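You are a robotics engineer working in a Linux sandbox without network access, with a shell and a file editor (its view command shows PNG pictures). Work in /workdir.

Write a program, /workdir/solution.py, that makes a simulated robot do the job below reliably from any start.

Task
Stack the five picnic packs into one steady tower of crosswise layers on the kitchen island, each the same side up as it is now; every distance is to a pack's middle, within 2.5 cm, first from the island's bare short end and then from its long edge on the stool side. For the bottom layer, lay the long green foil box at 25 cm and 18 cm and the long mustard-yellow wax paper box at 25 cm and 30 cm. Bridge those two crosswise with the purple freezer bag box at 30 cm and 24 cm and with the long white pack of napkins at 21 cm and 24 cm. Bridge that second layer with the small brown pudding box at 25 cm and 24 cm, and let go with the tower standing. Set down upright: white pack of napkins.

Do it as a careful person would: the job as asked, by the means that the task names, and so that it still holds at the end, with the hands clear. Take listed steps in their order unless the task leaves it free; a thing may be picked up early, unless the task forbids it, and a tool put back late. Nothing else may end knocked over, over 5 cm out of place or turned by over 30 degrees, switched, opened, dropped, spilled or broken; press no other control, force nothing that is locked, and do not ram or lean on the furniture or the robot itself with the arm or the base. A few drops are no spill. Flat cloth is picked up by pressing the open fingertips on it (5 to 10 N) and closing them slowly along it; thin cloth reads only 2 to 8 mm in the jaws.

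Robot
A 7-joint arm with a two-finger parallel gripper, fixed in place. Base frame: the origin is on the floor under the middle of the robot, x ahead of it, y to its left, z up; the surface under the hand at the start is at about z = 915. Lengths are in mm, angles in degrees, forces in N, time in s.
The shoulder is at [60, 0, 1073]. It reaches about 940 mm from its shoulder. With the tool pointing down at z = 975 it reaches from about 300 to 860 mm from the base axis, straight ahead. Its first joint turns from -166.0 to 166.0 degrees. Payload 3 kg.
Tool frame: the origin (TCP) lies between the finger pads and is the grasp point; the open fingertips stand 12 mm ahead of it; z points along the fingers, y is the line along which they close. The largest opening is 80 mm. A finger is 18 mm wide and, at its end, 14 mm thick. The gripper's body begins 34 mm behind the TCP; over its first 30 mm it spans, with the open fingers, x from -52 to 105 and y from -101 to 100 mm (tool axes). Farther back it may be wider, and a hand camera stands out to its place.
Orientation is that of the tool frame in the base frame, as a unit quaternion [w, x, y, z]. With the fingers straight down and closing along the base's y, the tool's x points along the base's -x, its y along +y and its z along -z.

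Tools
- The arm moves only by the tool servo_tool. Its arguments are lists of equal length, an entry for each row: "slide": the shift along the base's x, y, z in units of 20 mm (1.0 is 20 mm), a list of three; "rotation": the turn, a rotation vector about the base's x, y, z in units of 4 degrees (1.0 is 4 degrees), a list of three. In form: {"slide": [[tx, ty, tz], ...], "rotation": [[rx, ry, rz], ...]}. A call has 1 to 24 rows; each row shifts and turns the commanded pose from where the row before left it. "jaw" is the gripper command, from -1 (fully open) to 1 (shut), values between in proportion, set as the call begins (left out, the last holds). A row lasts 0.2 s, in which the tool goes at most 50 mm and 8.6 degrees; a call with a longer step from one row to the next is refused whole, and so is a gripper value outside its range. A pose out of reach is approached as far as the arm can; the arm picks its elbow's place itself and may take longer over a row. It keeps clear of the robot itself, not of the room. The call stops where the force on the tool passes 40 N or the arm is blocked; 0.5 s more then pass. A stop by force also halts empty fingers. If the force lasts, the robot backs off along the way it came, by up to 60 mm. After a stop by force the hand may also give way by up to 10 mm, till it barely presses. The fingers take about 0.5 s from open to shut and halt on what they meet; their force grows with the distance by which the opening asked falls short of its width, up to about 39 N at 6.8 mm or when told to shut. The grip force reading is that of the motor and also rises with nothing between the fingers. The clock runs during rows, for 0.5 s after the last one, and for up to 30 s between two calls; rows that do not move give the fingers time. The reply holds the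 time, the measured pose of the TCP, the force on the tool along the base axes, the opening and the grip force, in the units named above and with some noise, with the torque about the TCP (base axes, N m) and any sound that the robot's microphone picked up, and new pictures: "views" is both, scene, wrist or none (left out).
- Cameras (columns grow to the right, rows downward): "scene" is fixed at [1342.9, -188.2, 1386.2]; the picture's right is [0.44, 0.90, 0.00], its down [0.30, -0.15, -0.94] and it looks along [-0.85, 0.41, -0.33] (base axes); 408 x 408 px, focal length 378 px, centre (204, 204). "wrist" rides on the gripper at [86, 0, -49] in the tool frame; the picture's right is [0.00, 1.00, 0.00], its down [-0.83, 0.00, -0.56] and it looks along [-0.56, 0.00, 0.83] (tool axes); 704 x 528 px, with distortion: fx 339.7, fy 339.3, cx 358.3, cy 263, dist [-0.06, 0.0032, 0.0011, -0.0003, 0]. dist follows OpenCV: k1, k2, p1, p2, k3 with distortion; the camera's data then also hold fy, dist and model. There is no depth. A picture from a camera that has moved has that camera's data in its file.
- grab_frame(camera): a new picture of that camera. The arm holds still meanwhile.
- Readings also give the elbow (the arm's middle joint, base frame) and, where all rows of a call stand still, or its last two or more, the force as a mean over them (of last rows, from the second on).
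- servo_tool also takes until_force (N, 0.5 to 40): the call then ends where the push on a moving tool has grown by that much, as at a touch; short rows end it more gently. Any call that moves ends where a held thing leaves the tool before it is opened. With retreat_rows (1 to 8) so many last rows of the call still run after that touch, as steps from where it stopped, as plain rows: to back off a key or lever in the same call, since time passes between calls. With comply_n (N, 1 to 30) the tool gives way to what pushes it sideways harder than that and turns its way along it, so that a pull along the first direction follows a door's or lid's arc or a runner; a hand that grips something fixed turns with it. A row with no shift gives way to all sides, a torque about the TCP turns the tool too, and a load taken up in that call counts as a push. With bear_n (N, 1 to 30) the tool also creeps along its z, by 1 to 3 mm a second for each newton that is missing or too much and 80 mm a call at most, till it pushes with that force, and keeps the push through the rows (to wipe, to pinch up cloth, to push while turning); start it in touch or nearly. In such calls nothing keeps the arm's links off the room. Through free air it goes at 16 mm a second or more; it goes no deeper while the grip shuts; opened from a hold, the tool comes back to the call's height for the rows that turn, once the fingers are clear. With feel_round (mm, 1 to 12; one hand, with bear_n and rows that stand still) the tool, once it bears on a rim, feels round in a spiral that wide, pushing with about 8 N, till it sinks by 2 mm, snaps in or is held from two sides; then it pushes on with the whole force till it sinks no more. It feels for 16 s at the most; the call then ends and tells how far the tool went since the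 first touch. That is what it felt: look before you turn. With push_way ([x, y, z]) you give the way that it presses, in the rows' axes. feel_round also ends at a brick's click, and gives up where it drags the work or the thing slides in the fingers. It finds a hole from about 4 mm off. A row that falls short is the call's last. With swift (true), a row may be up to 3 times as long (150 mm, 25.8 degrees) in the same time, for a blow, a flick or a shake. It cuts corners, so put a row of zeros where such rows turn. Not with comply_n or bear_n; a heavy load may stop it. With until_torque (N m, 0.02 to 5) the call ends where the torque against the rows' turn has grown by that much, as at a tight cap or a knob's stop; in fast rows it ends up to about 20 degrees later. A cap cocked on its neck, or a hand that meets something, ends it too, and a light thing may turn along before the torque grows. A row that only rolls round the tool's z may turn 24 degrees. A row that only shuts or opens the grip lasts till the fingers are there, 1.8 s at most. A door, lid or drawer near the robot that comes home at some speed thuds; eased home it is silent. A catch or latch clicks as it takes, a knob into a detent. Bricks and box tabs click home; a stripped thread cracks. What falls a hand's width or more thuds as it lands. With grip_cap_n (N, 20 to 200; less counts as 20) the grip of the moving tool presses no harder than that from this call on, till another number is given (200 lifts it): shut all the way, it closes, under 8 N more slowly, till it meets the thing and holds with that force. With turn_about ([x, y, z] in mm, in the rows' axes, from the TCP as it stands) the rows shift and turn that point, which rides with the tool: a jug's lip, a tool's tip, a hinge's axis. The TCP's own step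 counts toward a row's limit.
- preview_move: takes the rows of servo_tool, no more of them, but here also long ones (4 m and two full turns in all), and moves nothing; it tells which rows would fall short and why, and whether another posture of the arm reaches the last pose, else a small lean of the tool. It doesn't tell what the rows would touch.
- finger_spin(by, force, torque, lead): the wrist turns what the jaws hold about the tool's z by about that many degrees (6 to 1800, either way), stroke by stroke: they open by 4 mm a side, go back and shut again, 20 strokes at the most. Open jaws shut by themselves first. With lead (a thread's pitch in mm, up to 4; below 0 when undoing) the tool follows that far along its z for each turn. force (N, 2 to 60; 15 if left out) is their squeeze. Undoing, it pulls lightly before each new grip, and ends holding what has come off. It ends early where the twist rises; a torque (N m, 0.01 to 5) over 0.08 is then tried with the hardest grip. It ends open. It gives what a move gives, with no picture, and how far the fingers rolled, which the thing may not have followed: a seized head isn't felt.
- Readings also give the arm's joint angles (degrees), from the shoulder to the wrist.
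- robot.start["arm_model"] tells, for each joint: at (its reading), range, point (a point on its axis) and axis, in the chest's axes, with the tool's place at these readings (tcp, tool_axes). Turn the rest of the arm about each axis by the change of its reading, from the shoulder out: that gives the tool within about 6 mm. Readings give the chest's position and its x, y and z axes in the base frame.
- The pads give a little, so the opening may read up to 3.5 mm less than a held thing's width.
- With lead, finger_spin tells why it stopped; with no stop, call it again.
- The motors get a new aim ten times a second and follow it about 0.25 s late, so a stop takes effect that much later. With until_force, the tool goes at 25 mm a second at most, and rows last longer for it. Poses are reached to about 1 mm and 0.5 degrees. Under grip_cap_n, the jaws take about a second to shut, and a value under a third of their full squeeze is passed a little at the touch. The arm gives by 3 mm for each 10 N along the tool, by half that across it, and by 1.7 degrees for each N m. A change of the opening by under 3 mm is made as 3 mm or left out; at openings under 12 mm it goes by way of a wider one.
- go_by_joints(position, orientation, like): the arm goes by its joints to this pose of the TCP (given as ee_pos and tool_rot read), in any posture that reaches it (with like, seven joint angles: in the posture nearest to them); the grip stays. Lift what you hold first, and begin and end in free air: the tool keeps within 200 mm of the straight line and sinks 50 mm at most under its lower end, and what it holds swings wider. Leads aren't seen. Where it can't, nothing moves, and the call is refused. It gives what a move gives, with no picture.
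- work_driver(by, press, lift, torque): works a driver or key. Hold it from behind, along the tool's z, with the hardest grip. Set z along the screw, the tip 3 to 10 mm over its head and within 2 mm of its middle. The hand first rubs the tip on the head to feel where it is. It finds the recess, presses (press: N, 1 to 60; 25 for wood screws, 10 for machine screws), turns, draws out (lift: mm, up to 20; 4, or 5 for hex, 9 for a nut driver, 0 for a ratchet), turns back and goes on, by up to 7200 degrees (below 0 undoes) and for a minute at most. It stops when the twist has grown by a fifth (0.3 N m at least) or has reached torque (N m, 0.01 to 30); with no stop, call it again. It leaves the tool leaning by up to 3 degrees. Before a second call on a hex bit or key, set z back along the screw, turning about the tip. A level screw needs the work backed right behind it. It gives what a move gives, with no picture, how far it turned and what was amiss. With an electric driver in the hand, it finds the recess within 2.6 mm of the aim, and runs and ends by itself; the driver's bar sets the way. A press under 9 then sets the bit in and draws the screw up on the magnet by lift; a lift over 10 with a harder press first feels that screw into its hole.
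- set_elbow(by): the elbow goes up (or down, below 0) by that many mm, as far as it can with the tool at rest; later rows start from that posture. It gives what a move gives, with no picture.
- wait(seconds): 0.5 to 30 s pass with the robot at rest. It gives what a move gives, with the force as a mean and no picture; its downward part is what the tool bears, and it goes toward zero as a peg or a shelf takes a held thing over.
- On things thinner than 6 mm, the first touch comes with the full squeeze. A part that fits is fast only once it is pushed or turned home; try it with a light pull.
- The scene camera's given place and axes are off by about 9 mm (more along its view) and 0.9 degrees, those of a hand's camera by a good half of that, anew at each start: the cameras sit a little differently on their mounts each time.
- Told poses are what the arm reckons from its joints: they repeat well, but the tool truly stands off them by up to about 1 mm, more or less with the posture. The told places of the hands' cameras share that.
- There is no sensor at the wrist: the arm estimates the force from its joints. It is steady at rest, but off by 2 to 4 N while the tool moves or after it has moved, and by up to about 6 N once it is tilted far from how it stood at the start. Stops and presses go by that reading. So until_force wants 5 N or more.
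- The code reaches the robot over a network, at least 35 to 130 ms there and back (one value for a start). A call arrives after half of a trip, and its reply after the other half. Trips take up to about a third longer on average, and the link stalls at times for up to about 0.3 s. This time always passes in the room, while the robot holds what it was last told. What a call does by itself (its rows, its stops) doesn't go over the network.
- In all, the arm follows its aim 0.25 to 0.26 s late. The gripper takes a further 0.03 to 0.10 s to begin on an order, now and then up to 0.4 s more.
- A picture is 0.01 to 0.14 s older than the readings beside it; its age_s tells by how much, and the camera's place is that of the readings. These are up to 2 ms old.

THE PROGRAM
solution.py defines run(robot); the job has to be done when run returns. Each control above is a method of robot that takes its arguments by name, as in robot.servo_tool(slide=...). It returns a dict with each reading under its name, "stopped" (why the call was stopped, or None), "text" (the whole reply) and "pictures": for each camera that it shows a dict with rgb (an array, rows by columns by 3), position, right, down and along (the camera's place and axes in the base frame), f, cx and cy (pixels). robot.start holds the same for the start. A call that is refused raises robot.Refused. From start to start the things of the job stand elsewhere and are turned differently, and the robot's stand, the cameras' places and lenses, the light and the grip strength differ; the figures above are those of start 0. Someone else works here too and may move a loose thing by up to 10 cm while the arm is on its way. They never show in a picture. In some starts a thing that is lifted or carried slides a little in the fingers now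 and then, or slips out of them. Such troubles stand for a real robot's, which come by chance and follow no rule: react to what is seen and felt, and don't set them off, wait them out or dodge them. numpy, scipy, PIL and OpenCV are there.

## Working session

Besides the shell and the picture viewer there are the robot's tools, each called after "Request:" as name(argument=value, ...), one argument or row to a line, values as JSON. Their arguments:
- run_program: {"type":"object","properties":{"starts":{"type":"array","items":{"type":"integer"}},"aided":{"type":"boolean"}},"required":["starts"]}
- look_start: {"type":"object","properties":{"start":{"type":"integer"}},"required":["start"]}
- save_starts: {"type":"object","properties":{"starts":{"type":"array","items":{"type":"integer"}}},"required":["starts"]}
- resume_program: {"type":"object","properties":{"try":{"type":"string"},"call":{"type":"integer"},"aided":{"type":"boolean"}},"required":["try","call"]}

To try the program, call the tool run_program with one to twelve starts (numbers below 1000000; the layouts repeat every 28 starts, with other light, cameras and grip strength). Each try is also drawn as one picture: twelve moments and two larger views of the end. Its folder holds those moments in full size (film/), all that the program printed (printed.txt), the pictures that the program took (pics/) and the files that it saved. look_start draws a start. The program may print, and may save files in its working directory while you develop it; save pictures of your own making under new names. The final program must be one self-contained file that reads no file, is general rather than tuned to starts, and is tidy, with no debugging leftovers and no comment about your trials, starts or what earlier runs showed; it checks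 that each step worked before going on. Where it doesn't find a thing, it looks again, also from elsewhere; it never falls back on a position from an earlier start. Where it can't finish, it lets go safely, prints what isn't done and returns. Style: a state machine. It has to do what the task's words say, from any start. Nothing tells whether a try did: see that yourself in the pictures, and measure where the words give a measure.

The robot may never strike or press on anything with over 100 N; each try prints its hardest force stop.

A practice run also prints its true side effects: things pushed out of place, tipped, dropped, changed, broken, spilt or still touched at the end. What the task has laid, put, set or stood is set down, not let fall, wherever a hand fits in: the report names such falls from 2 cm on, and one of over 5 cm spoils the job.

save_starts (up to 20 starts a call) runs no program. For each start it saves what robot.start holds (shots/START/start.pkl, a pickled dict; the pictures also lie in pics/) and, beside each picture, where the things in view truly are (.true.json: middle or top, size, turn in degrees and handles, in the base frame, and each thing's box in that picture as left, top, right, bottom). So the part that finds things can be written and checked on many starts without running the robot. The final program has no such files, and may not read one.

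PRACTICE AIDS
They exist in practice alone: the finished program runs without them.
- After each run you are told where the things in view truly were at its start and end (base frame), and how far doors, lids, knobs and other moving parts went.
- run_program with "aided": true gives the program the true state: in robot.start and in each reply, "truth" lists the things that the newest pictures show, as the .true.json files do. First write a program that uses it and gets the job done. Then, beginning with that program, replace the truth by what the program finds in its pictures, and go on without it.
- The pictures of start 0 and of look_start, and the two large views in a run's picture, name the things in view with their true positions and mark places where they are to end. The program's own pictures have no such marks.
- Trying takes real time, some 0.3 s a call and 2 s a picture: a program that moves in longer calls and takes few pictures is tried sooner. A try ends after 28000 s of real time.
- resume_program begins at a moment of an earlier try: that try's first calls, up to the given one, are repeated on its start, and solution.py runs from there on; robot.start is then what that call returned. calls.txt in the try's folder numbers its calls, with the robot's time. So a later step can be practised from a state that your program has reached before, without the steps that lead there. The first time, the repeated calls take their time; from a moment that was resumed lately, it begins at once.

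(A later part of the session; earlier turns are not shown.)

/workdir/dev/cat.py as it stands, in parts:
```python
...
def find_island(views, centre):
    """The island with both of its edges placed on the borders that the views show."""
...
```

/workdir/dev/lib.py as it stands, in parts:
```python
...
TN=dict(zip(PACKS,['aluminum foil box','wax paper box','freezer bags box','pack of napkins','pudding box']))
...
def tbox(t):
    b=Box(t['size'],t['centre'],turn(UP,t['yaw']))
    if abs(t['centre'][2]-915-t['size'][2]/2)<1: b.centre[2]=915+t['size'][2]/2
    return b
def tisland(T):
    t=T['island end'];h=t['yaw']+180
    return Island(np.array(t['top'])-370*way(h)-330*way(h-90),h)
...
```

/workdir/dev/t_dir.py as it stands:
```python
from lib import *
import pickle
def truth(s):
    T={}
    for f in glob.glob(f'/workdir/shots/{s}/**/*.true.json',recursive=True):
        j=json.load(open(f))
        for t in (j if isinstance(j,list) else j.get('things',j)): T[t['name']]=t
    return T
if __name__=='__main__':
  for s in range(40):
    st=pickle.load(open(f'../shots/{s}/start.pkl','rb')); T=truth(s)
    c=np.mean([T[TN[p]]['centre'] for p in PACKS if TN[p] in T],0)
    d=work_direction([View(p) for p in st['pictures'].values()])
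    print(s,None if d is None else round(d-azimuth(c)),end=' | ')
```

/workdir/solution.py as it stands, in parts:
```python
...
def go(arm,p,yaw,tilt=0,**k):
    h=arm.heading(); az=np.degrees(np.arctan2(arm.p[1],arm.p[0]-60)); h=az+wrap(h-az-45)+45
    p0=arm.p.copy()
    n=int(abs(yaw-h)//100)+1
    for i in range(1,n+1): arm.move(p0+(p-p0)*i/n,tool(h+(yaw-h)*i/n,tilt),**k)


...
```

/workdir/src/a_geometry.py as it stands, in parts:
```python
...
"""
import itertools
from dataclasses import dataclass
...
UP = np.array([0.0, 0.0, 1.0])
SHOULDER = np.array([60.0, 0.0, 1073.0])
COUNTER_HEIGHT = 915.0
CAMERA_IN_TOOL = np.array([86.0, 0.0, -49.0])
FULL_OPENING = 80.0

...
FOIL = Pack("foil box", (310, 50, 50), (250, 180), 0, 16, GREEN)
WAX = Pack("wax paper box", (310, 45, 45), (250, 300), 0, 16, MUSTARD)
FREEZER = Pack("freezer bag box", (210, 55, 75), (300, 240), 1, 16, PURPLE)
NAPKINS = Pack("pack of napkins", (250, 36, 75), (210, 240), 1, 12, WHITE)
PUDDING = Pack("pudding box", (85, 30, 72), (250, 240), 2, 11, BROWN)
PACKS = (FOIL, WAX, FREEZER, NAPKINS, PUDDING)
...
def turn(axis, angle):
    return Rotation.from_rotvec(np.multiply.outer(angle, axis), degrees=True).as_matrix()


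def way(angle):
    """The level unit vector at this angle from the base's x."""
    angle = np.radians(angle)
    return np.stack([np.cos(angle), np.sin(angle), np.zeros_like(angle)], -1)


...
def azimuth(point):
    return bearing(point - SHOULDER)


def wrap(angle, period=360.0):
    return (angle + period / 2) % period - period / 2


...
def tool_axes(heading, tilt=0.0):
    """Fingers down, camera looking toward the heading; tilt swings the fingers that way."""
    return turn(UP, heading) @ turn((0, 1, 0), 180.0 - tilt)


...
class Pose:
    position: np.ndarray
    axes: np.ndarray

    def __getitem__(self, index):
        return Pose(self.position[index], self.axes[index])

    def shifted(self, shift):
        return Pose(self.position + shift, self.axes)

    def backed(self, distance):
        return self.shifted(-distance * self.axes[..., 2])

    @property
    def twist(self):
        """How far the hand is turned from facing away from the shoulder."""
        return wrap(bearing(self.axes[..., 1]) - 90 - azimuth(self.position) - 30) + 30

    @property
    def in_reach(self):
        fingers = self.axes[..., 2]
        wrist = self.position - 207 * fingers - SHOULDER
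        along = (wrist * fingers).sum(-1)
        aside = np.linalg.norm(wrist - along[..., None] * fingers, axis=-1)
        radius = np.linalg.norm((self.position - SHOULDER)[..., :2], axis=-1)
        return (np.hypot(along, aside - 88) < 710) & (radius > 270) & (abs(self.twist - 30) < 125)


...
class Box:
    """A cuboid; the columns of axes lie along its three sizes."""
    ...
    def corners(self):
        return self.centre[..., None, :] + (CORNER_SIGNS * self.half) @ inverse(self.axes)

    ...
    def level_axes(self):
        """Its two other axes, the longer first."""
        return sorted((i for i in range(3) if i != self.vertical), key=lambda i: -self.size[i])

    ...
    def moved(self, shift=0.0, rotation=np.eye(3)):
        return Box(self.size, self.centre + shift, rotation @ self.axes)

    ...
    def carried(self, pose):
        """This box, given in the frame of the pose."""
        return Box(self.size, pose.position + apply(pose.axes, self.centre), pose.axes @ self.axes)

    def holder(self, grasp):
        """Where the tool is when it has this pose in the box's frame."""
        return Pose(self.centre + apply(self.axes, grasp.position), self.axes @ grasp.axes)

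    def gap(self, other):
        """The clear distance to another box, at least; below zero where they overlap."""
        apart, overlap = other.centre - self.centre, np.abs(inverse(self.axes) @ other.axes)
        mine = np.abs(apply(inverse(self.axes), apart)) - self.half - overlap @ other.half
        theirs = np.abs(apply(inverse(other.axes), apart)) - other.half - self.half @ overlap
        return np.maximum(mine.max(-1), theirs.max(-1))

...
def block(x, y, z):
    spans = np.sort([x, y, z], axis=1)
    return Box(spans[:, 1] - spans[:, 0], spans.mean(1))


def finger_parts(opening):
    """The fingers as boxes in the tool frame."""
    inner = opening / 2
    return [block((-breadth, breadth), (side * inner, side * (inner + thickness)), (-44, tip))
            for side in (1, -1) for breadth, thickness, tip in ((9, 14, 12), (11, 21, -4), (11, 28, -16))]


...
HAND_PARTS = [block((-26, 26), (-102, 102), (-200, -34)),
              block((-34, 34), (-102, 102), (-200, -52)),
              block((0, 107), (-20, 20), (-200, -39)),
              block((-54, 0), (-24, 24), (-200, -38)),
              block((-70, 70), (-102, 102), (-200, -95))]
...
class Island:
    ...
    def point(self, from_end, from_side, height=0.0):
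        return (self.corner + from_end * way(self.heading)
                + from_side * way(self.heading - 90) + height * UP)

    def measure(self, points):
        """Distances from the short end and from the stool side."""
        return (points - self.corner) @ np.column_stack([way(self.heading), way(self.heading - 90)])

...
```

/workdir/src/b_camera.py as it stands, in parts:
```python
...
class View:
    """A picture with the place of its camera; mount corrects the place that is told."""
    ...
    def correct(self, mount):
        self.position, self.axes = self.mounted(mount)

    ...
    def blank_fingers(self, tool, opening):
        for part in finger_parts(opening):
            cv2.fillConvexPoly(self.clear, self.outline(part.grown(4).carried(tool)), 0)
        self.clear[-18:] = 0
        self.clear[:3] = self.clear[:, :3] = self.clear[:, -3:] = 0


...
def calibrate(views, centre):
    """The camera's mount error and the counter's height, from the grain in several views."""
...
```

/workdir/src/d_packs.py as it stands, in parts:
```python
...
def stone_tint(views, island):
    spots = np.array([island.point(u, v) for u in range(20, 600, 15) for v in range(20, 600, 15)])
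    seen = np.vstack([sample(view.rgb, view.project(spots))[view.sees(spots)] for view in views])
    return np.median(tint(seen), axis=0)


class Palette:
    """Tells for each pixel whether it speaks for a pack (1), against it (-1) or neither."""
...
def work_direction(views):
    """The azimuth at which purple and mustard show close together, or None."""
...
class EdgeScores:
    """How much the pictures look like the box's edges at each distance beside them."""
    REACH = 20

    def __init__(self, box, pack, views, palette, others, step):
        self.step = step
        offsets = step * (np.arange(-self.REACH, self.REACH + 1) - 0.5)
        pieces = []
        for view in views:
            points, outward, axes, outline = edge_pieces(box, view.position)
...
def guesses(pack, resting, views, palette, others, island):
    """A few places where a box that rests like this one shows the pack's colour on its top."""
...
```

```bash
cd /workdir && cat > src/e_scene.py <<'EOF'


# ---------------------------------------------------------------- what is known

class Scene:
    """The island and where each pack was last seen on it."""

    def __init__(self, island, palette):
        self.island, self.palette = island, palette
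        self.boxes = {}
        self.unsure = set(PACKS)
        self.ground = [island.point(40, 40)] + [c for pack in PACKS for c in island.goal(pack).corners]

    def others(self, pack):
        return [box for other, box in self.boxes.items() if other is not pack and other not in self.unsure]

    def record(self, pack, box):
        self.boxes[pack] = box
        self.unsure.discard(pack)
        self.ground.extend(box.corners)

    def outside(self, points):
        """How far points lie outside the ground among the packs, which is free of clutter."""
        borders = ConvexHull(np.array(self.ground)[:, :2]).equations
        return (points[..., :2] @ borders[:, :2].T + borders[:, 2]).max(-1)

    def fit(self, pack, box, views):
        return measure(box, pack, views, self.palette, self.others(pack))

    def refresh(self, views):
        """Measure again each pack that the views show from above; doubt those that are gone."""
        for pack in [pack for pack in self.boxes if pack not in self.unsure]:
            box = self.boxes[pack]
            steep = [view for view in views
                     if view.position[2] - box.top > 0.7 * np.linalg.norm(view.position - box.centre)]
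            sighting = self.fit(pack, box, steep) if steep else None
            if sighting and sighting.refuted:
                self.unsure.add(pack)
            elif sighting and sighting.clear:
                self.record(pack, sighting.box)

    def find(self, pack, views, fallen):
        """Look for the pack everywhere in the views; if it has fallen, on any of its sides."""
        others = self.others(pack)
        starts = [self.boxes[pack]] if pack in self.boxes else []
        sides = [np.eye(3)]
        if fallen and pack.size[1] != pack.size[2]:
            sides += [turn((1, 0, 0), 90), turn((0, 1, 0), 90)]
        floors = [self.island.height] + [self.island.goal(upper).centre[2] - upper.size[2] / 2
                                         for upper in (FREEZER, PUDDING) if fallen]
        for axes, floor in itertools.product(sides, floors):
            resting = Box(pack.size, np.zeros(3), axes)
            resting = resting.moved((floor - resting.bottom) * UP)
            starts += guesses(pack, resting, views, self.palette, others, self.island)
        sightings = [self.fit(pack, box, views) for box in starts]
        sightings = [s for s in sightings if s.clear and self.can_rest(s.box, others)]
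        if sightings:
            self.record(pack, max(sightings, key=lambda s: s.sides + s.ends).box)

    def can_rest(self, box, others):
        gaps = [box.gap(other) for other in others]
        return min(gaps, default=0) > -8 and min(gaps + [box.bottom - self.island.height]) < 8

    def upon(self, pack):
        """The packs that lie on this one."""
        box = self.boxes[pack]
        return [other for other, above in self.boxes.items()
                if above.centre[2] > box.top and above.gap(box.column) < 0]

    def in_place(self, pack, slack):
        """Whether it stands upright within slack of its place, and half as much again lengthwise."""
        box, goal = self.boxes[pack], self.island.goal(pack)
        off = np.abs((box.centre - goal.centre) @ goal.axes)
        return (box.upright and off[0] < 1.5 * slack and off[1] < slack and off[2] < 12
                and abs(wrap(box.yaw - goal.yaw, 180)) < 0.7 * slack)
EOF
python - <<'EOF'
s=open('/workdir/src/d_packs.py').read()
s=s.replace('''    @property
    def quality(self):
        return min(self.sides or 0.0, self.ends or 0.0)
''','''    @property
    def refuted(self):
        return any(shown is not None and shown < least for shown, least in ((self.sides, 0.5), (self.ends, 0.2)))

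    @property
    def clear(self):
        return None not in (self.sides, self.ends) and not self.refuted
''')
open('/workdir/src/d_packs.py','w').write(s)
EOF
cat > src/f_plan.py <<'EOF'


# ---------------------------------------------------------------- planning

GRIP_DEPTH = 24.0        # of the grasp point under the pack's top
HOVER = 72.0             # from the grasp point back to where the hand takes its last look
SKIM = 10.0              # under a carried pack, over the counter
HEADROOM = 36.0          # under a carried pack, over another: enough should it slide in the fingers
BALANCED = 24.0          # held farther from its middle, a pack tips and can only be slid along


@dataclass
class Move:
    pack: Pack
    start: Box
    end: Box
    grasp: Pose          # the tool in the pack's frame
    width: float
    opening: float
    cost: float
    route: Pose = None   # the tool from above the start to above the end


def top_grasps(box, across, balanced):
    """Tool poses in the box's frame that close along this axis, and what speaks against each."""
    down = -np.sign(box.axes[2, box.vertical]) * np.eye(3)[box.vertical]
    reach = box.half[3 - box.vertical - across] - 15
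    reach = min(reach, BALANCED) if balanced else reach
    offsets = 8.0 * np.arange(-(reach // 8), reach // 8 + 1)
    side, offset, tilt, lacking = np.array(list(itertools.product(
        (1, -1), offsets, (0, 5, -5, 10, -10, 15, -15), (0, 5, 10)))).T
    closing = side[:, None] * np.eye(3)[across]
    along = np.cross(closing, down)
    axes = np.stack([along, closing, np.broadcast_to(down, along.shape)], -1) @ turn((0, 1, 0), -tilt)
    positions = offset[:, None] * along + (GRIP_DEPTH - lacking - box.half[box.vertical])[:, None] * down
    return Pose(positions, axes), np.abs(offset) / 20 + np.abs(tilt) / 8 + lacking / 4


def awkwardness(box, grasps, opening, others, floor):
    """For each grasp of the box, how cramped the hand is; infinite where it cannot get there."""
    tool = box.holder(grasps)
    body = [part.carried(tool) for part in HAND_PARTS]
    parts = body + [part.carried(tool) for part in finger_parts(opening)]
    room = np.min([part.gap(other) for part in parts for other in others]
                  + [part.gap(box) + 2 for part in body] + [part.bottom - floor + 2 for part in parts], axis=0)
    possible = (room > 4) & tool.in_reach & tool.backed(HOVER).in_reach
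    return np.where(possible, np.maximum(10 - room, 0) / 2 + np.abs(tool.twist - 20) / 120, np.inf)


def grips(pack, start, end, others, floor, balanced):
    """The best ways to hold the pack so that the hand has room at both places, the best first."""
    half_turn = turn(end.axes[:, end.vertical], 180)
    moves = []
    for across, spare in itertools.product(start.level_axes, (24, 16, 10)):
        width = start.size[across]
        if width + spare > FULL_OPENING + 6:
            continue
        opening = min(width + spare, FULL_OPENING)
        grasps, costs = top_grasps(start, across, balanced)
        costs = costs + (24 + width - opening) / 8 + awkwardness(start, grasps, opening, others, floor)
        grasps, costs = grasps[np.isfinite(costs)], costs[np.isfinite(costs)]
        for target in (end, end.moved(0, half_turn)) if len(costs) else ():
            totals = costs + awkwardness(target, grasps, opening, others, floor)
            best = np.argmin(totals)
            spin = abs(target.holder(grasps[best]).twist - start.holder(grasps[best]).twist)
            moves.append(Move(pack, start, target, grasps[best], width, opening, totals[best] + spin / 120))
    return sorted((move for move in moves if np.isfinite(move.cost)), key=lambda move: move.cost)


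def level_routes(move, scene):
    """The pack on many ways to its end, each with one bend, turning early, late or throughout."""
    start, end = move.start, move.end
    bends = np.array([scene.island.point(u, v) for u in range(60, 700, 70) for v in range(100, 650, 70)])
    bends = np.vstack([(start.centre + end.centre) / 2, bends[scene.outside(bends) < -30]])
    share = np.linspace(0, 1, 61)
    first, second = (bends - start.centre) * (1, 1, 0), (end.centre - bends) * (1, 1, 0)
    lengths = np.linalg.norm([first, second], axis=-1)[..., None] + 1e-6
    gone = share * lengths.sum(0)
    centres = (start.centre + first[:, None] * np.clip(gone / lengths[0], 0, 1)[..., None]
               + second[:, None] * np.clip((gone - lengths[0]) / lengths[1], 0, 1)[..., None])
    before, after = start.holder(move.grasp), end.holder(move.grasp)
    spin = after.twist - before.twist + wrap(azimuth(after.position) - azimuth(before.position))
    lean = Rotation.from_matrix((turn(UP, spin) @ start.axes).T @ end.axes).as_rotvec(degrees=True)
    turned = [np.interp(share, span, (0, 1)) for span in ((0, 1), (0.05, 0.5), (0.5, 0.95), (0.3, 0.7))]
    axes = np.array([turn(UP, spin * part) @ start.axes @ turn(lean, part) for part in turned])
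    boxes = Box(start.size, np.repeat(centres, len(axes), 0), np.tile(axes, (len(bends), 1, 1, 1)))
    return boxes.moved((scene.island.height - boxes.bottom)[..., None] * UP)


def add_route(move, scene, balanced):
    """Give the move its lowest and shortest clear way; False if there is none."""
    boxes = level_routes(move, scene)
    tool = boxes.holder(move.grasp)
    fingers = block((-11, 11), (-move.width / 2 - 28, move.width / 2 + 28), (-44, 12))
    hand = [part.carried(tool) for part in HAND_PARTS + [fingers]]
    lift = np.full(boxes.centre.shape[:2], SKIM)
    lift[:, 0] += move.start.bottom - scene.island.height
    lift[:, -1] += move.end.bottom - scene.island.height
    for other in scene.others(move.pack):
        column = other.column
        for part, headroom in [(boxes, HEADROOM)] + [(part, SKIM) for part in hand]:
            gaps = part.gap(column)
            ends = gaps[0, [0, -1]]
            margin = min([12.0, *(0.8 * ends[ends > 3])])
            lift = np.maximum(lift, (gaps < margin) * (other.top + headroom - part.bottom))
    steps = np.linalg.norm(np.diff(boxes.corners, axis=1, prepend=boxes.corners[:, :1]), axis=-1).max(-1)
    gone = np.cumsum(steps, axis=1)
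    lift = (lift[:, None] - 1.2 * np.maximum(np.abs(gone[..., None] - gone[:, None]) - 15, 0)).max(-1)
    tool = tool.shifted(lift[..., None] * UP)
    astray = np.maximum(scene.outside(boxes.corners).max(-1) - 10, 0)
    costs = (steps * (10 + lift + 5 * astray)).sum(1) / 2500
    costs[~tool.in_reach.all(1) | (lift.max(1) > (np.inf if balanced else 2 * SKIM))] = np.inf
    move.route = tool[np.argmin(costs)]
    return bool(np.isfinite(costs.min()))


def plan_carry(scene, pack, end):
    """A move that takes the pack there, held at its middle if it can be, else slid; or None."""
    start, floor = scene.boxes[pack], scene.island.height
    on_counter = max(start.bottom, end.bottom) < floor + SKIM
    options = [(move, balanced) for balanced in ((True, False) if on_counter else (True,))
               for move in grips(pack, start, end, scene.others(pack), floor, balanced)[:3]]
    for move, balanced in sorted(options, key=lambda option: option[0].cost):
        if add_route(move, scene, balanced):
            return move
    return None


def spare_places(scene, pack):
    """Free places for the pack on the counter beside the tower, the nearest first."""
    box, island = scene.boxes[pack], scene.island
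    level = Rotation.align_vectors(UP, box.axes[:, box.vertical] * np.sign(box.axes[2, box.vertical]))[0]
    taken = [other.column for other in scene.others(pack) + [island.goal(other) for other in PACKS]]
    places = []
    for u, v, spin in itertools.product(range(90, 620, 30), range(90, 620, 30), (0, 90)):
        place = Box(box.size, island.point(u, v, box.half[box.vertical]),
                    turn(UP, spin) @ level.as_matrix() @ box.axes)
        distance = np.linalg.norm(place.centre - box.centre)
        if distance > 40 and min(place.gap(column) for column in taken) > 30:
            places.append((distance + spin + 0.5 * np.linalg.norm(place.centre - SHOULDER), len(places), place))
    return [place for _, _, place in sorted(places) if scene.outside(place.corners).max() < 10]


def plan_aside(scene, pack, helped=None):
    """A move that takes the pack to a spare place; if given, so that helped can then be stacked."""
    start, floor = scene.boxes[pack], scene.island.height
    if not grips(pack, start, start, scene.others(pack), floor, False):
        return None
    for place in spare_places(scene, pack)[:40]:
        if helped:
            boxes = {**scene.boxes, pack: place}
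            rest = [box for other, box in boxes.items() if other is not helped]
            if not grips(helped, boxes[helped], scene.island.goal(helped), rest, floor, helped.layer > 0):
                continue
        move = plan_carry(scene, pack, place)
        if move:
            return move
    return None


def plan_step(scene, pack, stacked):
    """The next move toward having the pack in the tower, or None."""
    goal = scene.island.goal(pack)
    in_the_way = scene.upon(pack) + [
        other for other, box in scene.boxes.items() if other is not pack and box.gap(goal.column) < 8
        and not (other in stacked and other.layer <= pack.layer)]
    if in_the_way:
        mover = in_the_way[0]
        while scene.upon(mover):
            mover = scene.upon(mover)[0]
        return plan_aside(scene, mover)
    if not scene.boxes[pack].upright:
        return None
    move = plan_carry(scene, pack, goal) or plan_aside(scene, pack, pack)
    neighbours = sorted((other for other in PACKS if other is not pack and other not in stacked),
                        key=lambda other: scene.boxes[other].gap(scene.boxes[pack]))
    for helped in (pack, None):
        for other in neighbours:
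            move = move or plan_aside(scene, other, helped)
    return move
EOF
cat > src/g_arm.py <<'EOF'


# ---------------------------------------------------------------- the arm

class Arm:
    def __init__(self, robot):
        self.robot = robot
        self.mount = np.zeros(6)
        self.note(robot.start)

    def note(self, reply):
        axes = Rotation.from_quat(np.roll(reply["tool_rot"], -1)).as_matrix()
        self.pose = Pose(np.array(reply["ee_pos"], float), axes)
        self.opening, self.squeeze = reply["gripper_width"], reply["grasp_force"]
        return reply

    def stand(self, rows, **options):
        still = [[0.0, 0.0, 0.0]] * rows
        return self.note(self.robot.servo_tool(slide=still, rotation=still, **options))

    def set_jaws(self, opening):
        self.stand(4, jaw=float(np.clip(1 - 2 * opening / FULL_OPENING, -1, 1)))

    def look(self):
        view = View(self.stand(1, views="wrist")["pictures"]["wrist"])
        view.correct(self.mount)
        view.blank_fingers(self.pose, self.opening)
        return view

    def follow(self, path, step, spin=7.0, **options):
        """Pass through the poses at so many mm and degrees a row; False if the tool stops short."""
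        positions = np.vstack([self.pose.position, path.position])
        turns = Rotation.from_matrix(np.vstack([self.pose.axes[None], path.axes.reshape(-1, 3, 3)]))
        angles = np.degrees((turns[1:] * turns[:-1].inv()).magnitude())
        rows = np.maximum(np.linalg.norm(np.diff(positions, axis=0), axis=1) / step, angles / spin)
        marks = np.concatenate([[0.0], np.cumsum(rows + 1e-6)])
        times = np.linspace(0, marks[-1], int(marks[-1]) + 2)[1:]
        for part in np.array_split(times, -(-len(times) // 24)):
            points = np.column_stack([np.interp(part, marks, column) for column in positions.T])
            frames = Rotation.concatenate([Rotation.from_matrix(self.pose.axes), Slerp(marks, turns)(part)])
            reply = self.note(self.robot.servo_tool(
                slide=(np.diff(points, axis=0, prepend=[self.pose.position]) / 20).tolist(),
                rotation=((frames[1:] * frames[:-1].inv()).as_rotvec(degrees=True) / 4).tolist(), **options))
            missed = np.degrees(Rotation.from_matrix(frames[-1].as_matrix().T @ self.pose.axes).magnitude())
            if reply["stopped"] or np.linalg.norm(self.pose.position - points[-1]) > 5 or missed > 1.5:
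                return False
        return True

    def travel(self, goal, height):
        """Go round the shoulder to a pose, at this height as far as the arm's reach allows."""
        start = self.pose
        share = np.linspace(0, 1, 15)

        def blend(value):
            return value(start) + share * (value(goal) - value(start))

        swing = azimuth(start.position) + share * wrap(azimuth(goal.position) - azimuth(start.position))
        radius = blend(lambda pose: np.linalg.norm((pose.position - SHOULDER)[:2]))
        lowest = blend(lambda pose: pose.position[2])
        leans = Rotation.from_matrix([tool_axes(azimuth(pose.position) + pose.twist).T @ pose.axes
                                      for pose in (start, goal)])
        positions = SHOULDER + radius[:, None] * way(swing)
        positions[:, 2] = np.maximum(lowest, height)
        path = Pose(positions, tool_axes(swing + blend(lambda pose: pose.twist)) @ Slerp((0, 1), leans)(share).as_matrix())
        for _ in range(25):
            positions[:, 2] = np.maximum(positions[:, 2] - 10 * ~path.in_reach, lowest)
        return self.follow(Pose(np.vstack([positions, goal.position]), np.vstack([path.axes, [goal.axes]])), 36)


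def camera_at(eye, heading, tilt):
    axes = tool_axes(heading, tilt)
    return Pose(eye - axes @ CAMERA_IN_TOOL, axes)


def survey_poses(direction):
    """Six looks over the work area and back at the island's corner."""
    looks = ((-25, 480, 465, 0, -15), (0, 480, 465, 0, -15), (25, 480, 465, 0, -15),
             (30, 380, 415, 70, -25), (5, 330, 485, 0, -30), (-25, 380, 415, -60, -25))
    foot = np.array([*SHOULDER[:2], COUNTER_HEIGHT])
    return [camera_at(foot + radius * way(direction + swing) + height * UP, direction + swing + twist, tilt)
            for swing, radius, height, twist, tilt in looks]


def viewpoint(target, twist=0.0, back=40.0):
    """A pose that looks down on the target from at least so far back, as steeply as is in reach."""
    heading, height = azimuth(target) + twist, 320.0
    for distance in np.concatenate([np.arange(back, 450, 15), np.arange(back, -200, -15)]):
        pose = camera_at(target + height * UP - distance * way(heading), heading,
                         np.clip(np.degrees(np.arctan2(distance, height)) - 25, -30, 15))
        if pose.in_reach:
            return pose
    return survey_poses(azimuth(target))[1]
EOF
cat > src/h_job.py <<'EOF'


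# ---------------------------------------------------------------- the job

class Job:
    """The state machine: each state is a method that returns the next state, or None at the end."""
    MOST_VISITS = {"survey": 4, "search": 20, "approach": 45, "review": 5}

    def __init__(self, robot):
        self.robot = robot
        self.arm = Arm(robot)
        self.scene = None
        self.move = None
        self.holding = False
        self.fallen = set()
        self.misses = 0
        self.set_downs = Counter()
        self.visits = Counter()
        self.stiffness = [5.7]

    def run(self):
        state = self.survey
        while state:
            name = state.__name__
            self.visits[name] += 1
            if self.visits[name] > self.MOST_VISITS.get(name, 200):
                state = self.give_up
            try:
                state = state()
            except self.robot.Refused as refusal:
                print("Refused:", refusal)
                state = None if state == self.give_up else self.give_up

    # Helpers

    def travel(self, pose):
        tops = [box.top for box in self.scene.boxes.values()] if self.scene else []
        return self.arm.travel(pose, max(tops + [COUNTER_HEIGHT + 100]) + 80)

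    def look_from(self, poses):
        self.arm.set_jaws(FULL_OPENING)
        views = []
        for pose in poses:
            self.travel(pose)
            views.append(self.arm.look())
        return views

    def stacked(self):
        """The packs in their places; one that is easy to set right is held to a closer measure."""
        scene = self.scene
        return [pack for pack in PACKS if pack not in scene.unsure and scene.in_place(
            pack, 12 if scene.upon(pack) or self.set_downs[pack] > 2 else 6)]

    def withdraw(self):
        """Open the fingers and draw them back clear of the pack."""
        self.arm.set_jaws(self.move.opening)
        self.holding = False
        self.arm.follow(self.arm.pose.backed(HOVER - 15), 8)

    # States

    def survey(self):
        """Look over the island, calibrate the camera, and find the edges and the packs."""
        direction = work_direction([View(picture) for picture in self.robot.start["pictures"].values()])
        direction = azimuth(self.arm.pose.position) if direction is None else direction
        direction += (0, 15, -40, 50)[self.visits["survey"] - 1]
        views = self.look_from(survey_poses(direction))
        centre = np.array([*SHOULDER[:2], COUNTER_HEIGHT]) + 500 * way(direction)
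        calibration = calibrate(views, centre)
        if calibration is None:
            return self.survey
        mount, centre[2] = calibration
        for view in views:
            view.correct(mount)
        island = find_island(views, centre)
        if island is None:
            return self.survey
        self.arm.mount = mount
        self.scene = Scene(island, Palette(stone_tint(views, island)))
        for pack in (FREEZER, WAX, FOIL, PUDDING, NAPKINS):
            self.scene.find(pack, views, fallen=False)
        return self.inspect

    def search(self):
        """Look for the packs that are missing: round their last place, then over the whole island."""
        scene = self.scene
        pack = next(pack for pack in PACKS if pack in scene.unsure)
        if pack in scene.boxes and self.misses % 2 == 0:
            poses = [viewpoint(scene.boxes[pack].centre, twist, back)
                     for twist, back in ((-60, 130), (0, 20), (70, 130))]
        else:
            poses = survey_poses(azimuth(scene.island.point(400, 380)) + (0, -25, 25)[self.misses // 2 % 3])
        views = self.look_from(poses)
        scene.refresh(views)
        for missing in [missing for missing in PACKS if missing in scene.unsure]:
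            scene.find(missing, views, fallen=missing in self.fallen or self.misses > 0)
        self.misses = self.misses + 1 if pack in scene.unsure else 0
        self.fallen &= scene.unsure
        return self.give_up if self.misses > 5 else self.inspect

    def inspect(self):
        """Look down on the pack that is next."""
        if self.scene.unsure:
            return self.search
        waiting = [pack for pack in PACKS if pack not in self.stacked()]
        if not waiting:
            return self.review
        self.scene.refresh(self.look_from([viewpoint(self.scene.boxes[waiting[0]].centre)]))
        return self.plan

    def plan(self):
        stacked = self.stacked()
        if self.scene.unsure or len(stacked) == len(PACKS):
            return self.inspect
        self.move = plan_step(self.scene, next(pack for pack in PACKS if pack not in stacked), stacked)
        return self.approach if self.move else self.give_up

    def approach(self):
        """Bring the open hand over the pack and see that it is still where it was."""
        move, scene = self.move, self.scene
        self.arm.set_jaws(move.opening)
        if not self.travel(move.start.holder(move.grasp).backed(HOVER)):
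            return self.inspect
        sighting = scene.fit(move.pack, move.start, [self.arm.look()])
        if sighting.refuted or sighting.sides is None:
            scene.unsure.add(move.pack)
            return self.search
        length = move.start.axes[:, move.start.level_axes[0]]
        shift = sighting.box.centre - move.start.centre
        seen = sighting.box.moved(-(shift @ length) * length)
        if abs(shift @ length) > 10 or np.abs(seen.corners - move.start.corners).max() > 5:
            scene.record(move.pack, sighting.box)
            return self.inspect
        move.start = seen
        return self.grip

    def grip(self):
        """Go down round the pack and close on it just firmly enough."""
        move, arm = self.move, self.arm
        tool = move.start.holder(move.grasp)
        if arm.follow(tool.backed(HOVER - 25), 8) and arm.follow(tool, 3, until_force=10):
            stiffness = np.median(self.stiffness)
            for _ in range(2):
                pinch = move.pack.squeeze / stiffness
                arm.set_jaws(move.width - JAW_PLAY - pinch)
                if arm.opening > move.width + 2 or arm.squeeze < 2:
                    break
                stiffness = np.clip(arm.squeeze / pinch, 3, 9)
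                if arm.squeeze > 0.7 * move.pack.squeeze:
                    self.stiffness += [stiffness] * 2
                    self.holding = True
                    return self.carry
                arm.set_jaws(move.width + 5)
        self.withdraw()
        self.scene.unsure.add(move.pack)
        return self.search

    def carry(self):
        move, arm = self.move, self.arm
        arrived = arm.follow(move.route[0], 8) and arm.follow(move.route, 16, 5.0)
        if arm.squeeze < 0.3 * move.pack.squeeze:
            return self.lost_grip
        return self.set_down if arrived else self.lost_grip

    def set_down(self):
        """Lower the pack till it is borne, and let go."""
        move, arm = self.move, self.arm
        tool = move.end.holder(move.grasp)
        touched = np.inf
        for _ in range(4):
            if arm.pose.position[2] > tool.position[2] + 20:
                free = arm.follow(tool.shifted(14 * UP), 2.5, until_force=6)
            else:
                free = True
            free = free and arm.follow(tool.shifted(-8 * UP), 1.3, until_force=6)
            height = arm.pose.position[2]
            if arm.squeeze < 0.3 * move.pack.squeeze:
                return self.lost_grip
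            if free or height < tool.position[2] + 4 or height > touched - 3:
                break
            touched = height
        self.withdraw()
        self.set_downs[move.pack] += 1
        self.scene.record(move.pack, move.end)
        return self.check

    def check(self):
        """See how the pack stands that has just been set down."""
        self.scene.refresh(self.look_from([viewpoint(self.move.end.centre)]))
        return self.inspect

    def lost_grip(self):
        """The pack has left the fingers: get clear, and expect it under the hand."""
        move, arm = self.move, self.arm
        axes = arm.pose.axes @ move.grasp.axes.T
        self.scene.boxes[move.pack] = below = Box(move.pack.size, arm.pose.position - axes @ move.grasp.position, axes)
        below.centre[2] += self.scene.island.height - below.bottom
        print(f"The {move.pack.name} slipped out of the fingers.")
        self.withdraw()
        self.fallen.add(move.pack)
        self.scene.unsure.add(move.pack)
        return self.search

    def review(self):
        """Look at the whole tower from two sides, which also leaves the hand clear of it."""
        top = self.scene.island.goal(PUDDING).centre
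        self.scene.refresh(self.look_from([viewpoint(top - 40 * UP, twist, 90) for twist in (-30, 60)]))
        if len(self.stacked()) < len(PACKS):
            return self.inspect
        print("The tower stands.")
        return None

    def give_up(self):
        stacked = self.stacked() if self.scene else []
        print("Not in the tower:", ", ".join(pack.name for pack in PACKS if pack not in stacked) or "none")
        if self.holding:
            self.arm.follow(self.arm.pose.shifted(-200 * UP), 2, until_force=6)
            self.withdraw()
        self.travel(survey_poses(azimuth(self.arm.pose.position))[1])
        return None


def run(robot):
    Job(robot).run()
EOF
sed -i 's/^import itertools$/import itertools\nfrom collections import Counter/; s/^FULL_OPENING = 80.0$/FULL_OPENING = 80.0\nJAW_PLAY = 1.4           # the squeeze grows once the opening asked is this much under the width/' src/a_geometry.py
cat > dev/hook.py <<'EOF'


# ---- development only
import json as _json, pickle as _pickle, time as _time
_TN=dict(zip(PACKS,['aluminum foil box','wax paper box','freezer bags box','pack of napkins','pudding box']))
_LOG=[]; _T={}; _state=['']; _job=[None]; _trace=open('trace.txt','w',buffering=1)
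def _say(*a): print(*a,file=_trace)
_note=Arm.note
def _n(self,reply):
    for t in reply.get('truth') or []: _T[t['name']]=t
    self.time=reply['time_s']; self.force=reply['contact_force']; self.joints=reply['joint angles']
    if reply['stopped']: _say('   stop',reply['time_s'],reply['stopped'][:70],reply['ee_pos'],reply['contact_force'],reply['gripper_width'],reply['grasp_force'])
    return _note(self,reply)
Arm.note=_n
_look=Arm.look
def _l(self):
    v=_look(self); j=_job[0]
    q=np.roll(Rotation.from_matrix(self.pose.axes).as_quat(),1).tolist()
    _LOG.append(dict(tag=_state[0],pos=v.told_position.tolist(),t=self.time,ee=self.pose.position.tolist(),q=q,width=self.opening,truth=dict(_T),mount=list(self.mount),
        boxes={p.name:[b.centre.tolist(),b.axes.tolist(),p in j.scene.unsure] for p,b in j.scene.boxes.items()} if j.scene else {}))
    _json.dump(_LOG,open('log.json','w')); return v
Arm.look=_l
_follow=Arm.follow
def _f(self,path,*a,**k):
    ok=_follow(self,path,*a,**k)
    if not ok: _say('   short',np.round(self.pose.position-path.position.reshape(-1,3)[-1],1),self.joints)
    return ok
Arm.follow=_f
def _uv(j,b): return f"uv{np.round(j.scene.island.measure(b.centre),1)} z{b.centre[2]-915:.0f} yaw{wrap(b.yaw-j.scene.island.heading+45,180)-45:.1f} up{b.vertical}"
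_fit=Scene.fit
def _ft(self,pack,box,views,*a,**k):
    s=_fit(self,pack,box,views,*a,**k); f=lambda x:'--' if x is None else f'{x:.2f}'
    t=_T.get(_TN[pack]); e=''
    if t and s.clear: e='err'+str(np.round((s.box.centre-t['centre'])@s.box.axes,1))
    if s.sides or s.ends: _say('      fit',pack.name[:7],len(views),_uv(_job[0],s.box),'moved',round(float(np.linalg.norm(s.box.centre-box.centre)),1),f(s.sides),f(s.ends),e)
    return s
Scene.fit=_ft
def _wrap(name):
    f=getattr(Job,name)
    def g(self):
        _job[0]=self; _state[0]=name; t0=_time.process_time(); _say(name,self.arm.time,'pic',len(_LOG))
        r=f(self); m=self.move
        if name=='survey' and self.scene:
            _json.dump([self.scene.island.corner.tolist(),float(self.scene.island.heading)],open('island.json','w')); _say('   mount',np.round(self.arm.mount,2),self.scene.island)
        if name=='plan' and m and r==self.approach:
            t=m.start.holder(m.grasp); e=m.end.holder(m.grasp)
            _say(f"   move {m.pack.name} {_uv(self,m.start)} -> {_uv(self,m.end)} grasp{np.round(m.grasp.position)} tilt{np.degrees(np.arccos(min(1,-t.axes[2,2]))):.0f} twist{t.twist:.0f}>{e.twist:.0f} open{m.opening} cost{m.cost:.1f} cpu{_time.process_time()-t0:.1f}")
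        if name=='grip': _say('   grip',self.arm.opening,self.arm.squeeze,np.round(self.stiffness[-1],1))
        if name=='lost_grip': _say('   lost at',_uv(self,self.scene.boxes[m.pack]),'tool z',round(_LOG[-1]['ee'][2]))
        if r is None:
            print('t',self.arm.time,dict(self.visits))
        return r
    g.__name__=name; setattr(Job,name,g)
for _name in 'survey search inspect plan approach grip carry set_down check lost_grip review give_up'.split(): _wrap(_name)
EOF
cat > dev/build.sh <<'EOF'
#!/bin/bash
cd /workdir; if [ "$1" = final ]; then cat src/*.py > solution.py; else cat src/*.py dev/hook.py > solution.py; fi; python -m py_compile solution.py && wc -l solution.py
EOF
chmod +x dev/build.sh; dev/build.sh
cd dev && cat > t_plan.py <<'EOF'
from lib import *
from t_dir import truth
for s in (map(int,sys.argv[1:]) if len(sys.argv)>1 else range(28)):
    T=truth(s); I=tisland(T); sc=Scene(I,None)
    for p in PACKS: sc.record(p,tbox(T[TN[p]]))
    line=f'{s:2d}'; t0=time.time()
    for k in range(12):
        st=[p for p in PACKS if sc.in_place(p,6)]
        if len(st)==5: break
        p=next(p for p in PACKS if p not in st); m=plan_step(sc,p,st)
        if not m: line+=' FAIL '+p.name; break
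        t=m.start.holder(m.grasp); e=m.end.holder(m.grasp)
        sc.record(m.pack,m.end)
        L=np.linalg.norm(np.diff(m.route.position[:,:2],axis=0),axis=1).sum()
        line+=f" |{m.pack.name[:3]}{'' if sc.in_place(m.pack,6) else '*'+str(I.measure(m.end.centre).round().astype(int))} o{m.grasp.position[0]:.0f} d{m.start.half[2]-m.grasp.position[2]:.0f} t{np.degrees(np.arccos(min(1,-t.axes[2,2]))):.0f} s{m.opening-m.width:.0f} w{t.twist:.0f}>{e.twist:.0f} h{m.route.position[:,2].max()-t.position[2]:.0f}"
    print(line,round(time.time()-t0,1))
EOF
python t_plan.py
```

```text
1287 solution.py
 0 |foi o0 d24 t0 s24 w1>8 h10 |wax o0 d19 t0 s24 w12>24 h22 |fre o-8 d24 t0 s24 w-59>-76 h91 |pac o0 d24 t0 s16 w52>108 h91 |pud o0 d24 t0 s24 w-60>17 h165 1.3
 1 |foi o0 d24 t0 s24 w-3>1 h10 |wax o0 d24 t0 s24 w7>16 h30 |fre o0 d24 t0 s24 w114>98 h90 |pac o0 d24 t0 s16 w51>100 h110 |pud o0 d24 t0 s24 w121>9 h165 1.2
 2 |foi o0 d24 t0 s24 w-2>9 h10 |wax o0 d19 t0 s24 w12>27 h25 |fre o0 d24 t0 s24 w-59>-73 h90 |pac o0 d24 t0 s16 w66>111 h91 |pud o0 d24 t0 s24 w126>19 h165 1.3
 3 |foi o0 d24 t0 s24 w-5>7 h10 |wax o0 d19 t0 s24 w10>22 h10 |fre o-8 d24 t0 s24 w-61>-78 h91 |pac o0 d24 t0 s16 w50>106 h91 |pud o0 d24 t0 s24 w-59>15 h165 1.2
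 4 |foi o0 d24 t0 s24 w1>8 h10 |wax o-8 d19 t0 s24 w14>24 h25 |fre o0 d24 t0 s24 w-59>-75 h90 |pac o0 d24 t0 s16 w45>108 h169 |pud o0 d24 t0 s24 w-54>17 h165 1.1
 5 |foi o0 d24 t0 s24 w1>8 h10 |wax o-16 d19 t0 s24 w15>23 h10 |fre o-16 d24 t0 s24 w-60>-77 h91 |pac o0 d24 t0 s16 w56>108 h91 |pud o0 d24 t0 s24 w-58>17 h165 1.2
 6 |foi o0 d24 t0 s24 w-4>5 h10 |wax o0 d19 t0 s24 w10>20 h25 |fre o0 d24 t0 s24 w118>102 h90 |pac o0 d24 t0 s16 w49>104 h91 |pud o0 d24 t0 s24 w118>13 h165 1.2
 7 |foi o0 d24 t0 s24 w-0>8 h10 |wax o16 d19 t0 s24 w14>25 h46 |fre o0 d24 t0 s24 w-61>-75 h90 |pac o0 d24 t0 s16 w45>108 h168 |pud o0 d24 t0 s24 w124>17 h165 1.1
 8 |foi o0 d24 t0 s24 w5>9 h10 |wax o0 d19 t0 s24 w13>27 h25 |fre o16 d24 t0 s24 w-59>-71 h90 |pac o0 d24 t0 s16 w60>111 h91 |pud o0 d24 t0 s24 w-61>19 h165 1.2
 9 |foi o0 d24 t0 s24 w1>1 h10 |wax o0 d19 t0 s24 w9>16 h25 |fre o0 d24 t0 s24 w114>98 h90 |pac o0 d24 t0 s16 w45>100 h91 |pud o0 d24 t0 s24 w-64>9 h165 1.1
10 |foi o0 d24 t0 s24 w5>6 h10 |wax o0 d19 t0 s24 w17>22 h25 |fre o0 d24 t0 s24 w-59>-77 h90 |pac o0 d24 t0 s16 w45>106 h169 |pud o0 d24 t0 s24 w-55>14 h165 1.1
11 |foi o0 d24 t0 s10 w5>8 h10 |wax o0 d19 t0 s24 w11>24 h25 |fre o0 d24 t0 s24 w-59>-75 h90 |pac o0 d24 t0 s16 w57>108 h91 |pud o0 d24 t0 s24 w-56>17 h165 1.2
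12 |foi o0 d24 t0 s24 w-1>5 h10 |wax o0 d19 t0 s24 w9>20 h22 |fre*[480 480] o-48 d24 t0 s24 w-63>-66 h10 |fre o0 d24 t0 s24 w117>102 h90 |pac o0 d24 t0 s16 w38>104 h169 |pud o0 d24 t0 s24 w-64>13 h165 1.6
13 |foi o0 d24 t0 s24 w5>6 h10 |wax o0 d19 t0 s24 w13>22 h46 |fre o0 d24 t0 s24 w-61>-77 h112 |pac o0 d24 t0 s16 w43>106 h169 |pud o0 d24 t0 s24 w-64>14 h165 1.0
14 |foi o0 d24 t0 s24 w2>9 h10 |wax o0 d19 t0 s24 w18>27 h46 |fre o0 d24 t0 s24 w-56>-73 h90 |pac o0 d24 t0 s16 w63>111 h91 |pud o0 d24 t0 s24 w-59>19 h165 1.2
15 |foi o0 d24 t0 s24 w4>15 h10 |wax o0 d19 t0 s24 w15>30 h10 |fre o0 d24 t0 s24 w-55>-70 h90 |pac o0 d24 t0 s16 w51>115 h168 |pud o0 d24 t0 s24 w-52>23 h165 1.1
16 |foi o0 d24 t0 s24 w-2>7 h10 |wax o24 d19 t0 s24 w14>23 h25 |fre o0 d14 t0 s10 w-60>-77 h90 |pac o0 d24 t0 s16 w48>106 h91 |pud o0 d24 t0 s24 w-59>15 h165 1.1
17 |foi o0 d24 t0 s24 w1>9 h10 |wax o-32 d19 t0 s24 w15>25 h10 |fre o0 d24 t0 s24 w-59>-73 h90 |pac o0 d24 t0 s16 w46>111 h169 |pud o0 d24 t0 s24 w-56>19 h165 1.1
18 |foi o0 d24 t0 s24 w4>14 h10 |pac*[270 480] o0 d24 t0 s24 w43>41 h10 |pac*[270 420] o0 d24 t0 s24 w41>37 h10 |pac*[270 480] o0 d24 t0 s24 w37>41 h10 |pac*[270 420] o0 d24 t0 s24 w41>37 h10 |pac*[270 480] o0 d24 t0 s24 w37>41 h10 |pac*[270 420] o0 d24 t0 s24 w41>37 h10 |pac*[270 480] o0 d24 t0 s24 w37>41 h10 |pac*[270 420] o0 d24 t0 s24 w41>37 h10 |pac*[270 480] o0 d24 t0 s24 w37>41 h10 |pac*[270 420] o0 d24 t0 s24 w41>37 h10 |pac*[270 480] o0 d24 t0 s24 w37>41 h10 115.1
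19 |foi o0 d14 t0 s16 w7>8 h10 |wax o0 d19 t0 s24 w13>24 h71 |fre o0 d24 t0 s24 w-64>-75 h90 |pac o0 d24 t0 s16 w50>108 h91 |pud o0 d24 t0 s24 w-61>17 h165 1.0
20 |foi o0 d24 t0 s24 w10>15 h10 |wax o0 d19 t0 s24 w17>30 h25 |pac*[210 450] o0 d24 t0 s24 w53>47 h10 |pac*[240 420] o0 d24 t0 s24 w47>43 h10 |pac*[210 450] o0 d24 t0 s24 w43>47 h10 |pac*[240 420] o0 d24 t0 s24 w47>43 h10 |pac*[210 450] o0 d24 t0 s24 w43>47 h10 |pac*[240 420] o0 d24 t0 s24 w47>43 h10 |pac*[210 450] o0 d24 t0 s24 w43>47 h10 |pac*[240 420] o0 d24 t0 s24 w47>43 h10 |pac*[210 450] o0 d24 t0 s24 w43>47 h10 |pac*[240 420] o0 d24 t0 s24 w47>43 h10 150.1
21 |foi o0 d24 t0 s24 w2>7 h10 |wax o16 d19 t0 s24 w12>22 h22 |fre o-16 d24 t5 s24 w119>102 h91 |pac o0 d24 t0 s16 w41>106 h168 |pud o0 d24 t0 s24 w-63>15 h165 1.0
22 |foi o0 d24 t0 s24 w6>15 h10 |wax o0 d19 t0 s24 w15>30 h22 |fre o0 d24 t0 s24 w-55>-69 h90 |pac o0 d24 t0 s16 w47>115 h169 |pud o0 d24 t0 s24 w-55>23 h165 1.0
23 |foi o0 d24 t0 s24 w1>8 h10 |wax o0 d19 t0 s24 w12>24 h10 |fre o0 d24 t5 s24 w120>105 h90 |pac o0 d24 t0 s16 w53>108 h91 |pud o0 d24 t0 s24 w-54>17 h165 1.1
24 |foi o0 d24 t0 s24 w-1>8 h10 |wax o24 d19 t5 s24 w11>25 h27 |fre o0 d24 t0 s24 w-60>-75 h90 |pac o0 d24 t0 s16 w54>108 h110 |pud o0 d24 t0 s24 w125>17 h165 1.4
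25 |foi o0 d24 t0 s24 w1>7 h10 |wax o0 d19 t5 s24 w11>22 h47 |fre o0 d24 t0 s24 w115>103 h90 |pac o0 d24 t0 s16 w37>106 h169 |pud o0 d24 t0 s24 w-65>15 h165 1.0
26 |foi o0 d24 t0 s24 w4>7 h10 |wax o8 d19 t5 s24 w16>22 h27 |fre o0 d24 t5 s24 w121>103 h90 |pac o0 d24 t0 s16 w48>106 h110 |pud o0 d24 t0 s24 w121>15 h165 1.3
27 |foi o0 d24 t0 s24 w1>7 h10 |wax o24 d19 t0 s24 w12>23 h25 |fre o-16 d14 t15 s24 w117>102 h91 |pac o0 d24 t0 s16 w48>106 h109 |pud o0 d24 t0 s24 w-56>15 h165 1.1
```

```bash
cd /workdir && python - <<'EOF'
s=open('src/f_plan.py').read()
s=s.replace("""        (1, -1), offsets, (0, 5, -5, 10, -10, 15, -15), (0, 5, 10)))).T""","""        (1, -1), offsets, (0, 5, -5, 10, -10, 15, -15), (0, 5, 10) if balanced else (0, 5, 10, 16, 21, 25)))).T""")
a=s.index("def spare_places")
s=s[:a]+'''def spare_places(scene, pack):
    """Free places for the pack on the counter beside the tower, the handiest first."""
    box, island = scene.boxes[pack], scene.island
    level = Rotation.align_vectors(UP, box.axes[:, box.vertical] * np.sign(box.axes[2, box.vertical]))[0]
    taken = [other.column for other in scene.others(pack) + [island.goal(other) for other in PACKS]]
    places = []
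    for u, v, spin in itertools.product(range(90, 620, 30), range(90, 620, 30), (0, 90)):
        place = Box(box.size, island.point(u, v, box.half[box.vertical]),
                    turn(UP, spin) @ level.as_matrix() @ box.axes)
        distance = np.linalg.norm(place.centre - box.centre)
        if distance > 40 and min(place.gap(column) for column in taken) > 30:
            places.append((distance + spin + 0.5 * np.linalg.norm(place.centre - SHOULDER), len(places), place))
    return [place for _, _, place in sorted(places) if scene.outside(place.corners).max() < 10]


def plan_aside(scene, pack, suits=lambda place: True):
    """A move that takes the pack to a spare place that suits, or None."""
    start = scene.boxes[pack]
    if not grips(pack, start, start, scene.others(pack), scene.island.height, False):
        return None
    moves = (plan_carry(scene, pack, place) for place in filter(suits, spare_places(scene, pack)))
    return next(filter(None, itertools.islice(moves, 25)), None)


def plan_room(scene, pack, loose):
    """A move that takes a loose neighbour, or one of its neighbours, away from the pack; or None."""
    box = scene.boxes[pack]
    near = sorted((other for other in loose if other is not pack and box.gap(scene.boxes[other]) < HAND_ROOM),
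                  key=lambda other: box.gap(scene.boxes[other]))
    moves = itertools.chain(
        (plan_aside(scene, other, lambda place: box.gap(place) > HAND_ROOM + 10) for other in near),
        (plan_room(scene, other, [rest for rest in loose if rest is not pack]) for other in near))
    return next(filter(None, moves), None)


def plan_step(scene, pack, stacked):
    """The next move toward having the pack in the tower, or None."""
    goal = scene.island.goal(pack)
    loose = [other for other in PACKS if other not in stacked]
    in_the_way = scene.upon(pack) + [
        other for other, box in scene.boxes.items() if other is not pack and box.gap(goal.column) < 8
        and (other in loose or other.layer > pack.layer)]
    if in_the_way:
        mover = in_the_way[0]
        while scene.upon(mover):
            mover = scene.upon(mover)[0]
        return plan_aside(scene, mover) or plan_room(scene, mover, loose)
    if not scene.boxes[pack].upright:
        return None

    def handy(place):
        return grips(pack, place, goal, scene.others(pack), scene.island.height, pack.layer > 0)

    return plan_carry(scene, pack, goal) or plan_aside(scene, pack, handy) or plan_room(scene, pack, loose)
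'''
s=s.replace("BALANCED = 24.0 ","HAND_ROOM = 90.0         # a pack farther off than this is not in the hand's way\nBALANCED = 24.0 ")
s=s.replace("(10 + lift + 5 * astray)","(10 + lift + astray ** 2)")
open('src/f_plan.py','w').write(s)
s=open('src/e_scene.py').read()
s=s.replace("""        self.ground.extend(box.corners)
""","""        self.ground += [*box.corners, self.island.point(30, self.island.measure(box.corners)[:, 1].max())]
""").replace("island.point(40, 40)","island.point(30, 30)")
open('src/e_scene.py','w').write(s)
EOF
cd dev && timeout 550 python t_plan.py 4 7 12 13 15 17 18 20 27; python - <<'EOF'
from lib import *
from t_dir import truth
for s in (18,20):
    T=truth(s); I=tisland(T)
    print(s,I.measure(SHOULDER))
    for p in PACKS:
        b=tbox(T[TN[p]]); c=I.measure(b.corners); print('  ',p.name,c.min(0).round(),c.max(0).round(),round(np.linalg.norm((b.centre-SHOULDER)[:2])))
EOF
```

```text
 4 |foi o0 d24 t0 s24 w1>8 h10 |wax o-8 d19 t0 s24 w14>24 h25 |fre o0 d24 t0 s24 w-59>-75 h90 |pac o0 d24 t0 s16 w45>108 h109 |pud o0 d24 t0 s24 w-54>17 h165 1.5
 7 |foi o0 d24 t0 s24 w-0>8 h10 |wax o16 d19 t0 s24 w14>25 h46 |fre o0 d24 t0 s24 w-61>-75 h90 |pac o0 d24 t0 s16 w45>108 h91 |pud o0 d24 t0 s24 w124>17 h165 1.4
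12 |foi o0 d24 t0 s24 w-1>5 h10 |wax o0 d19 t0 s24 w9>20 h22 |fre*[480 480] o-48 d24 t0 s24 w-63>-66 h10 |fre o0 d24 t0 s24 w117>102 h90 |pac o0 d24 t0 s16 w38>104 h91 |pud o0 d24 t0 s24 w-64>13 h165 2.2
13 |foi o0 d24 t0 s24 w5>6 h10 |wax o0 d19 t0 s24 w13>22 h46 |fre o0 d24 t0 s24 w-61>-77 h112 |pac o0 d24 t0 s16 w43>106 h91 |pud o0 d24 t0 s24 w-64>14 h165 1.3
15 |foi o0 d24 t0 s24 w4>15 h10 |wax o0 d19 t0 s24 w15>30 h10 |fre o0 d24 t0 s24 w-55>-70 h90 |pac o0 d24 t0 s16 w51>115 h109 |pud o0 d24 t0 s24 w-52>23 h165 1.6
17 |foi o0 d24 t0 s24 w1>9 h10 |wax o-32 d19 t0 s24 w15>25 h10 |fre o0 d24 t0 s24 w-59>-73 h90 |pac o0 d24 t0 s16 w46>111 h91 |pud o0 d24 t0 s24 w-56>19 h165 1.5
18 |foi o0 d24 t0 s24 w4>14 h10 |wax*[240 450] o128 d-1 t0 s24 w21>51 h10 |wax o112 d19 t0 s24 w49>34 h10 |fre*[540 420] o-88 d24 t10 s24 w-67>-71 h10 |fre o-24 d19 t15 s24 w114>106 h91 |pac o0 d24 t0 s16 w43>112 h91 |pud o0 d24 t0 s24 w-60>21 h165 5.4
20 |foi o0 d24 t0 s24 w10>15 h10 |wax o0 d19 t0 s24 w17>30 h25 FAIL freezer bag box 16.2
27 |foi o0 d24 t0 s24 w1>7 h10 |wax o24 d19 t0 s24 w12>23 h25 |fre o-16 d14 t15 s24 w117>102 h91 |pac o0 d24 t0 s16 w48>106 h108 |pud o0 d24 t0 s24 w-56>15 h165 1.3
18 [-197.1    72.61]
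   foil box [415. 105.] [725. 155.] 769
   wax paper box [434. 298.] [744. 343.] 824
   freezer bag box [499. 366.] [554. 576.] 826
   pack of napkins [175. 526.] [425. 562.] 685
   pudding box [449. 410.] [479. 495.] 762
20 [-130.   80.]
   foil box [368. 175.] [678. 225.] 664
   wax paper box [427. 278.] [737. 324.] 746
   freezer bag box [478. 377.] [534. 587.] 752
   pack of napkins [ 72. 497.] [322. 533.] 544
   pudding box [432. 414.] [462. 498.] 689
```

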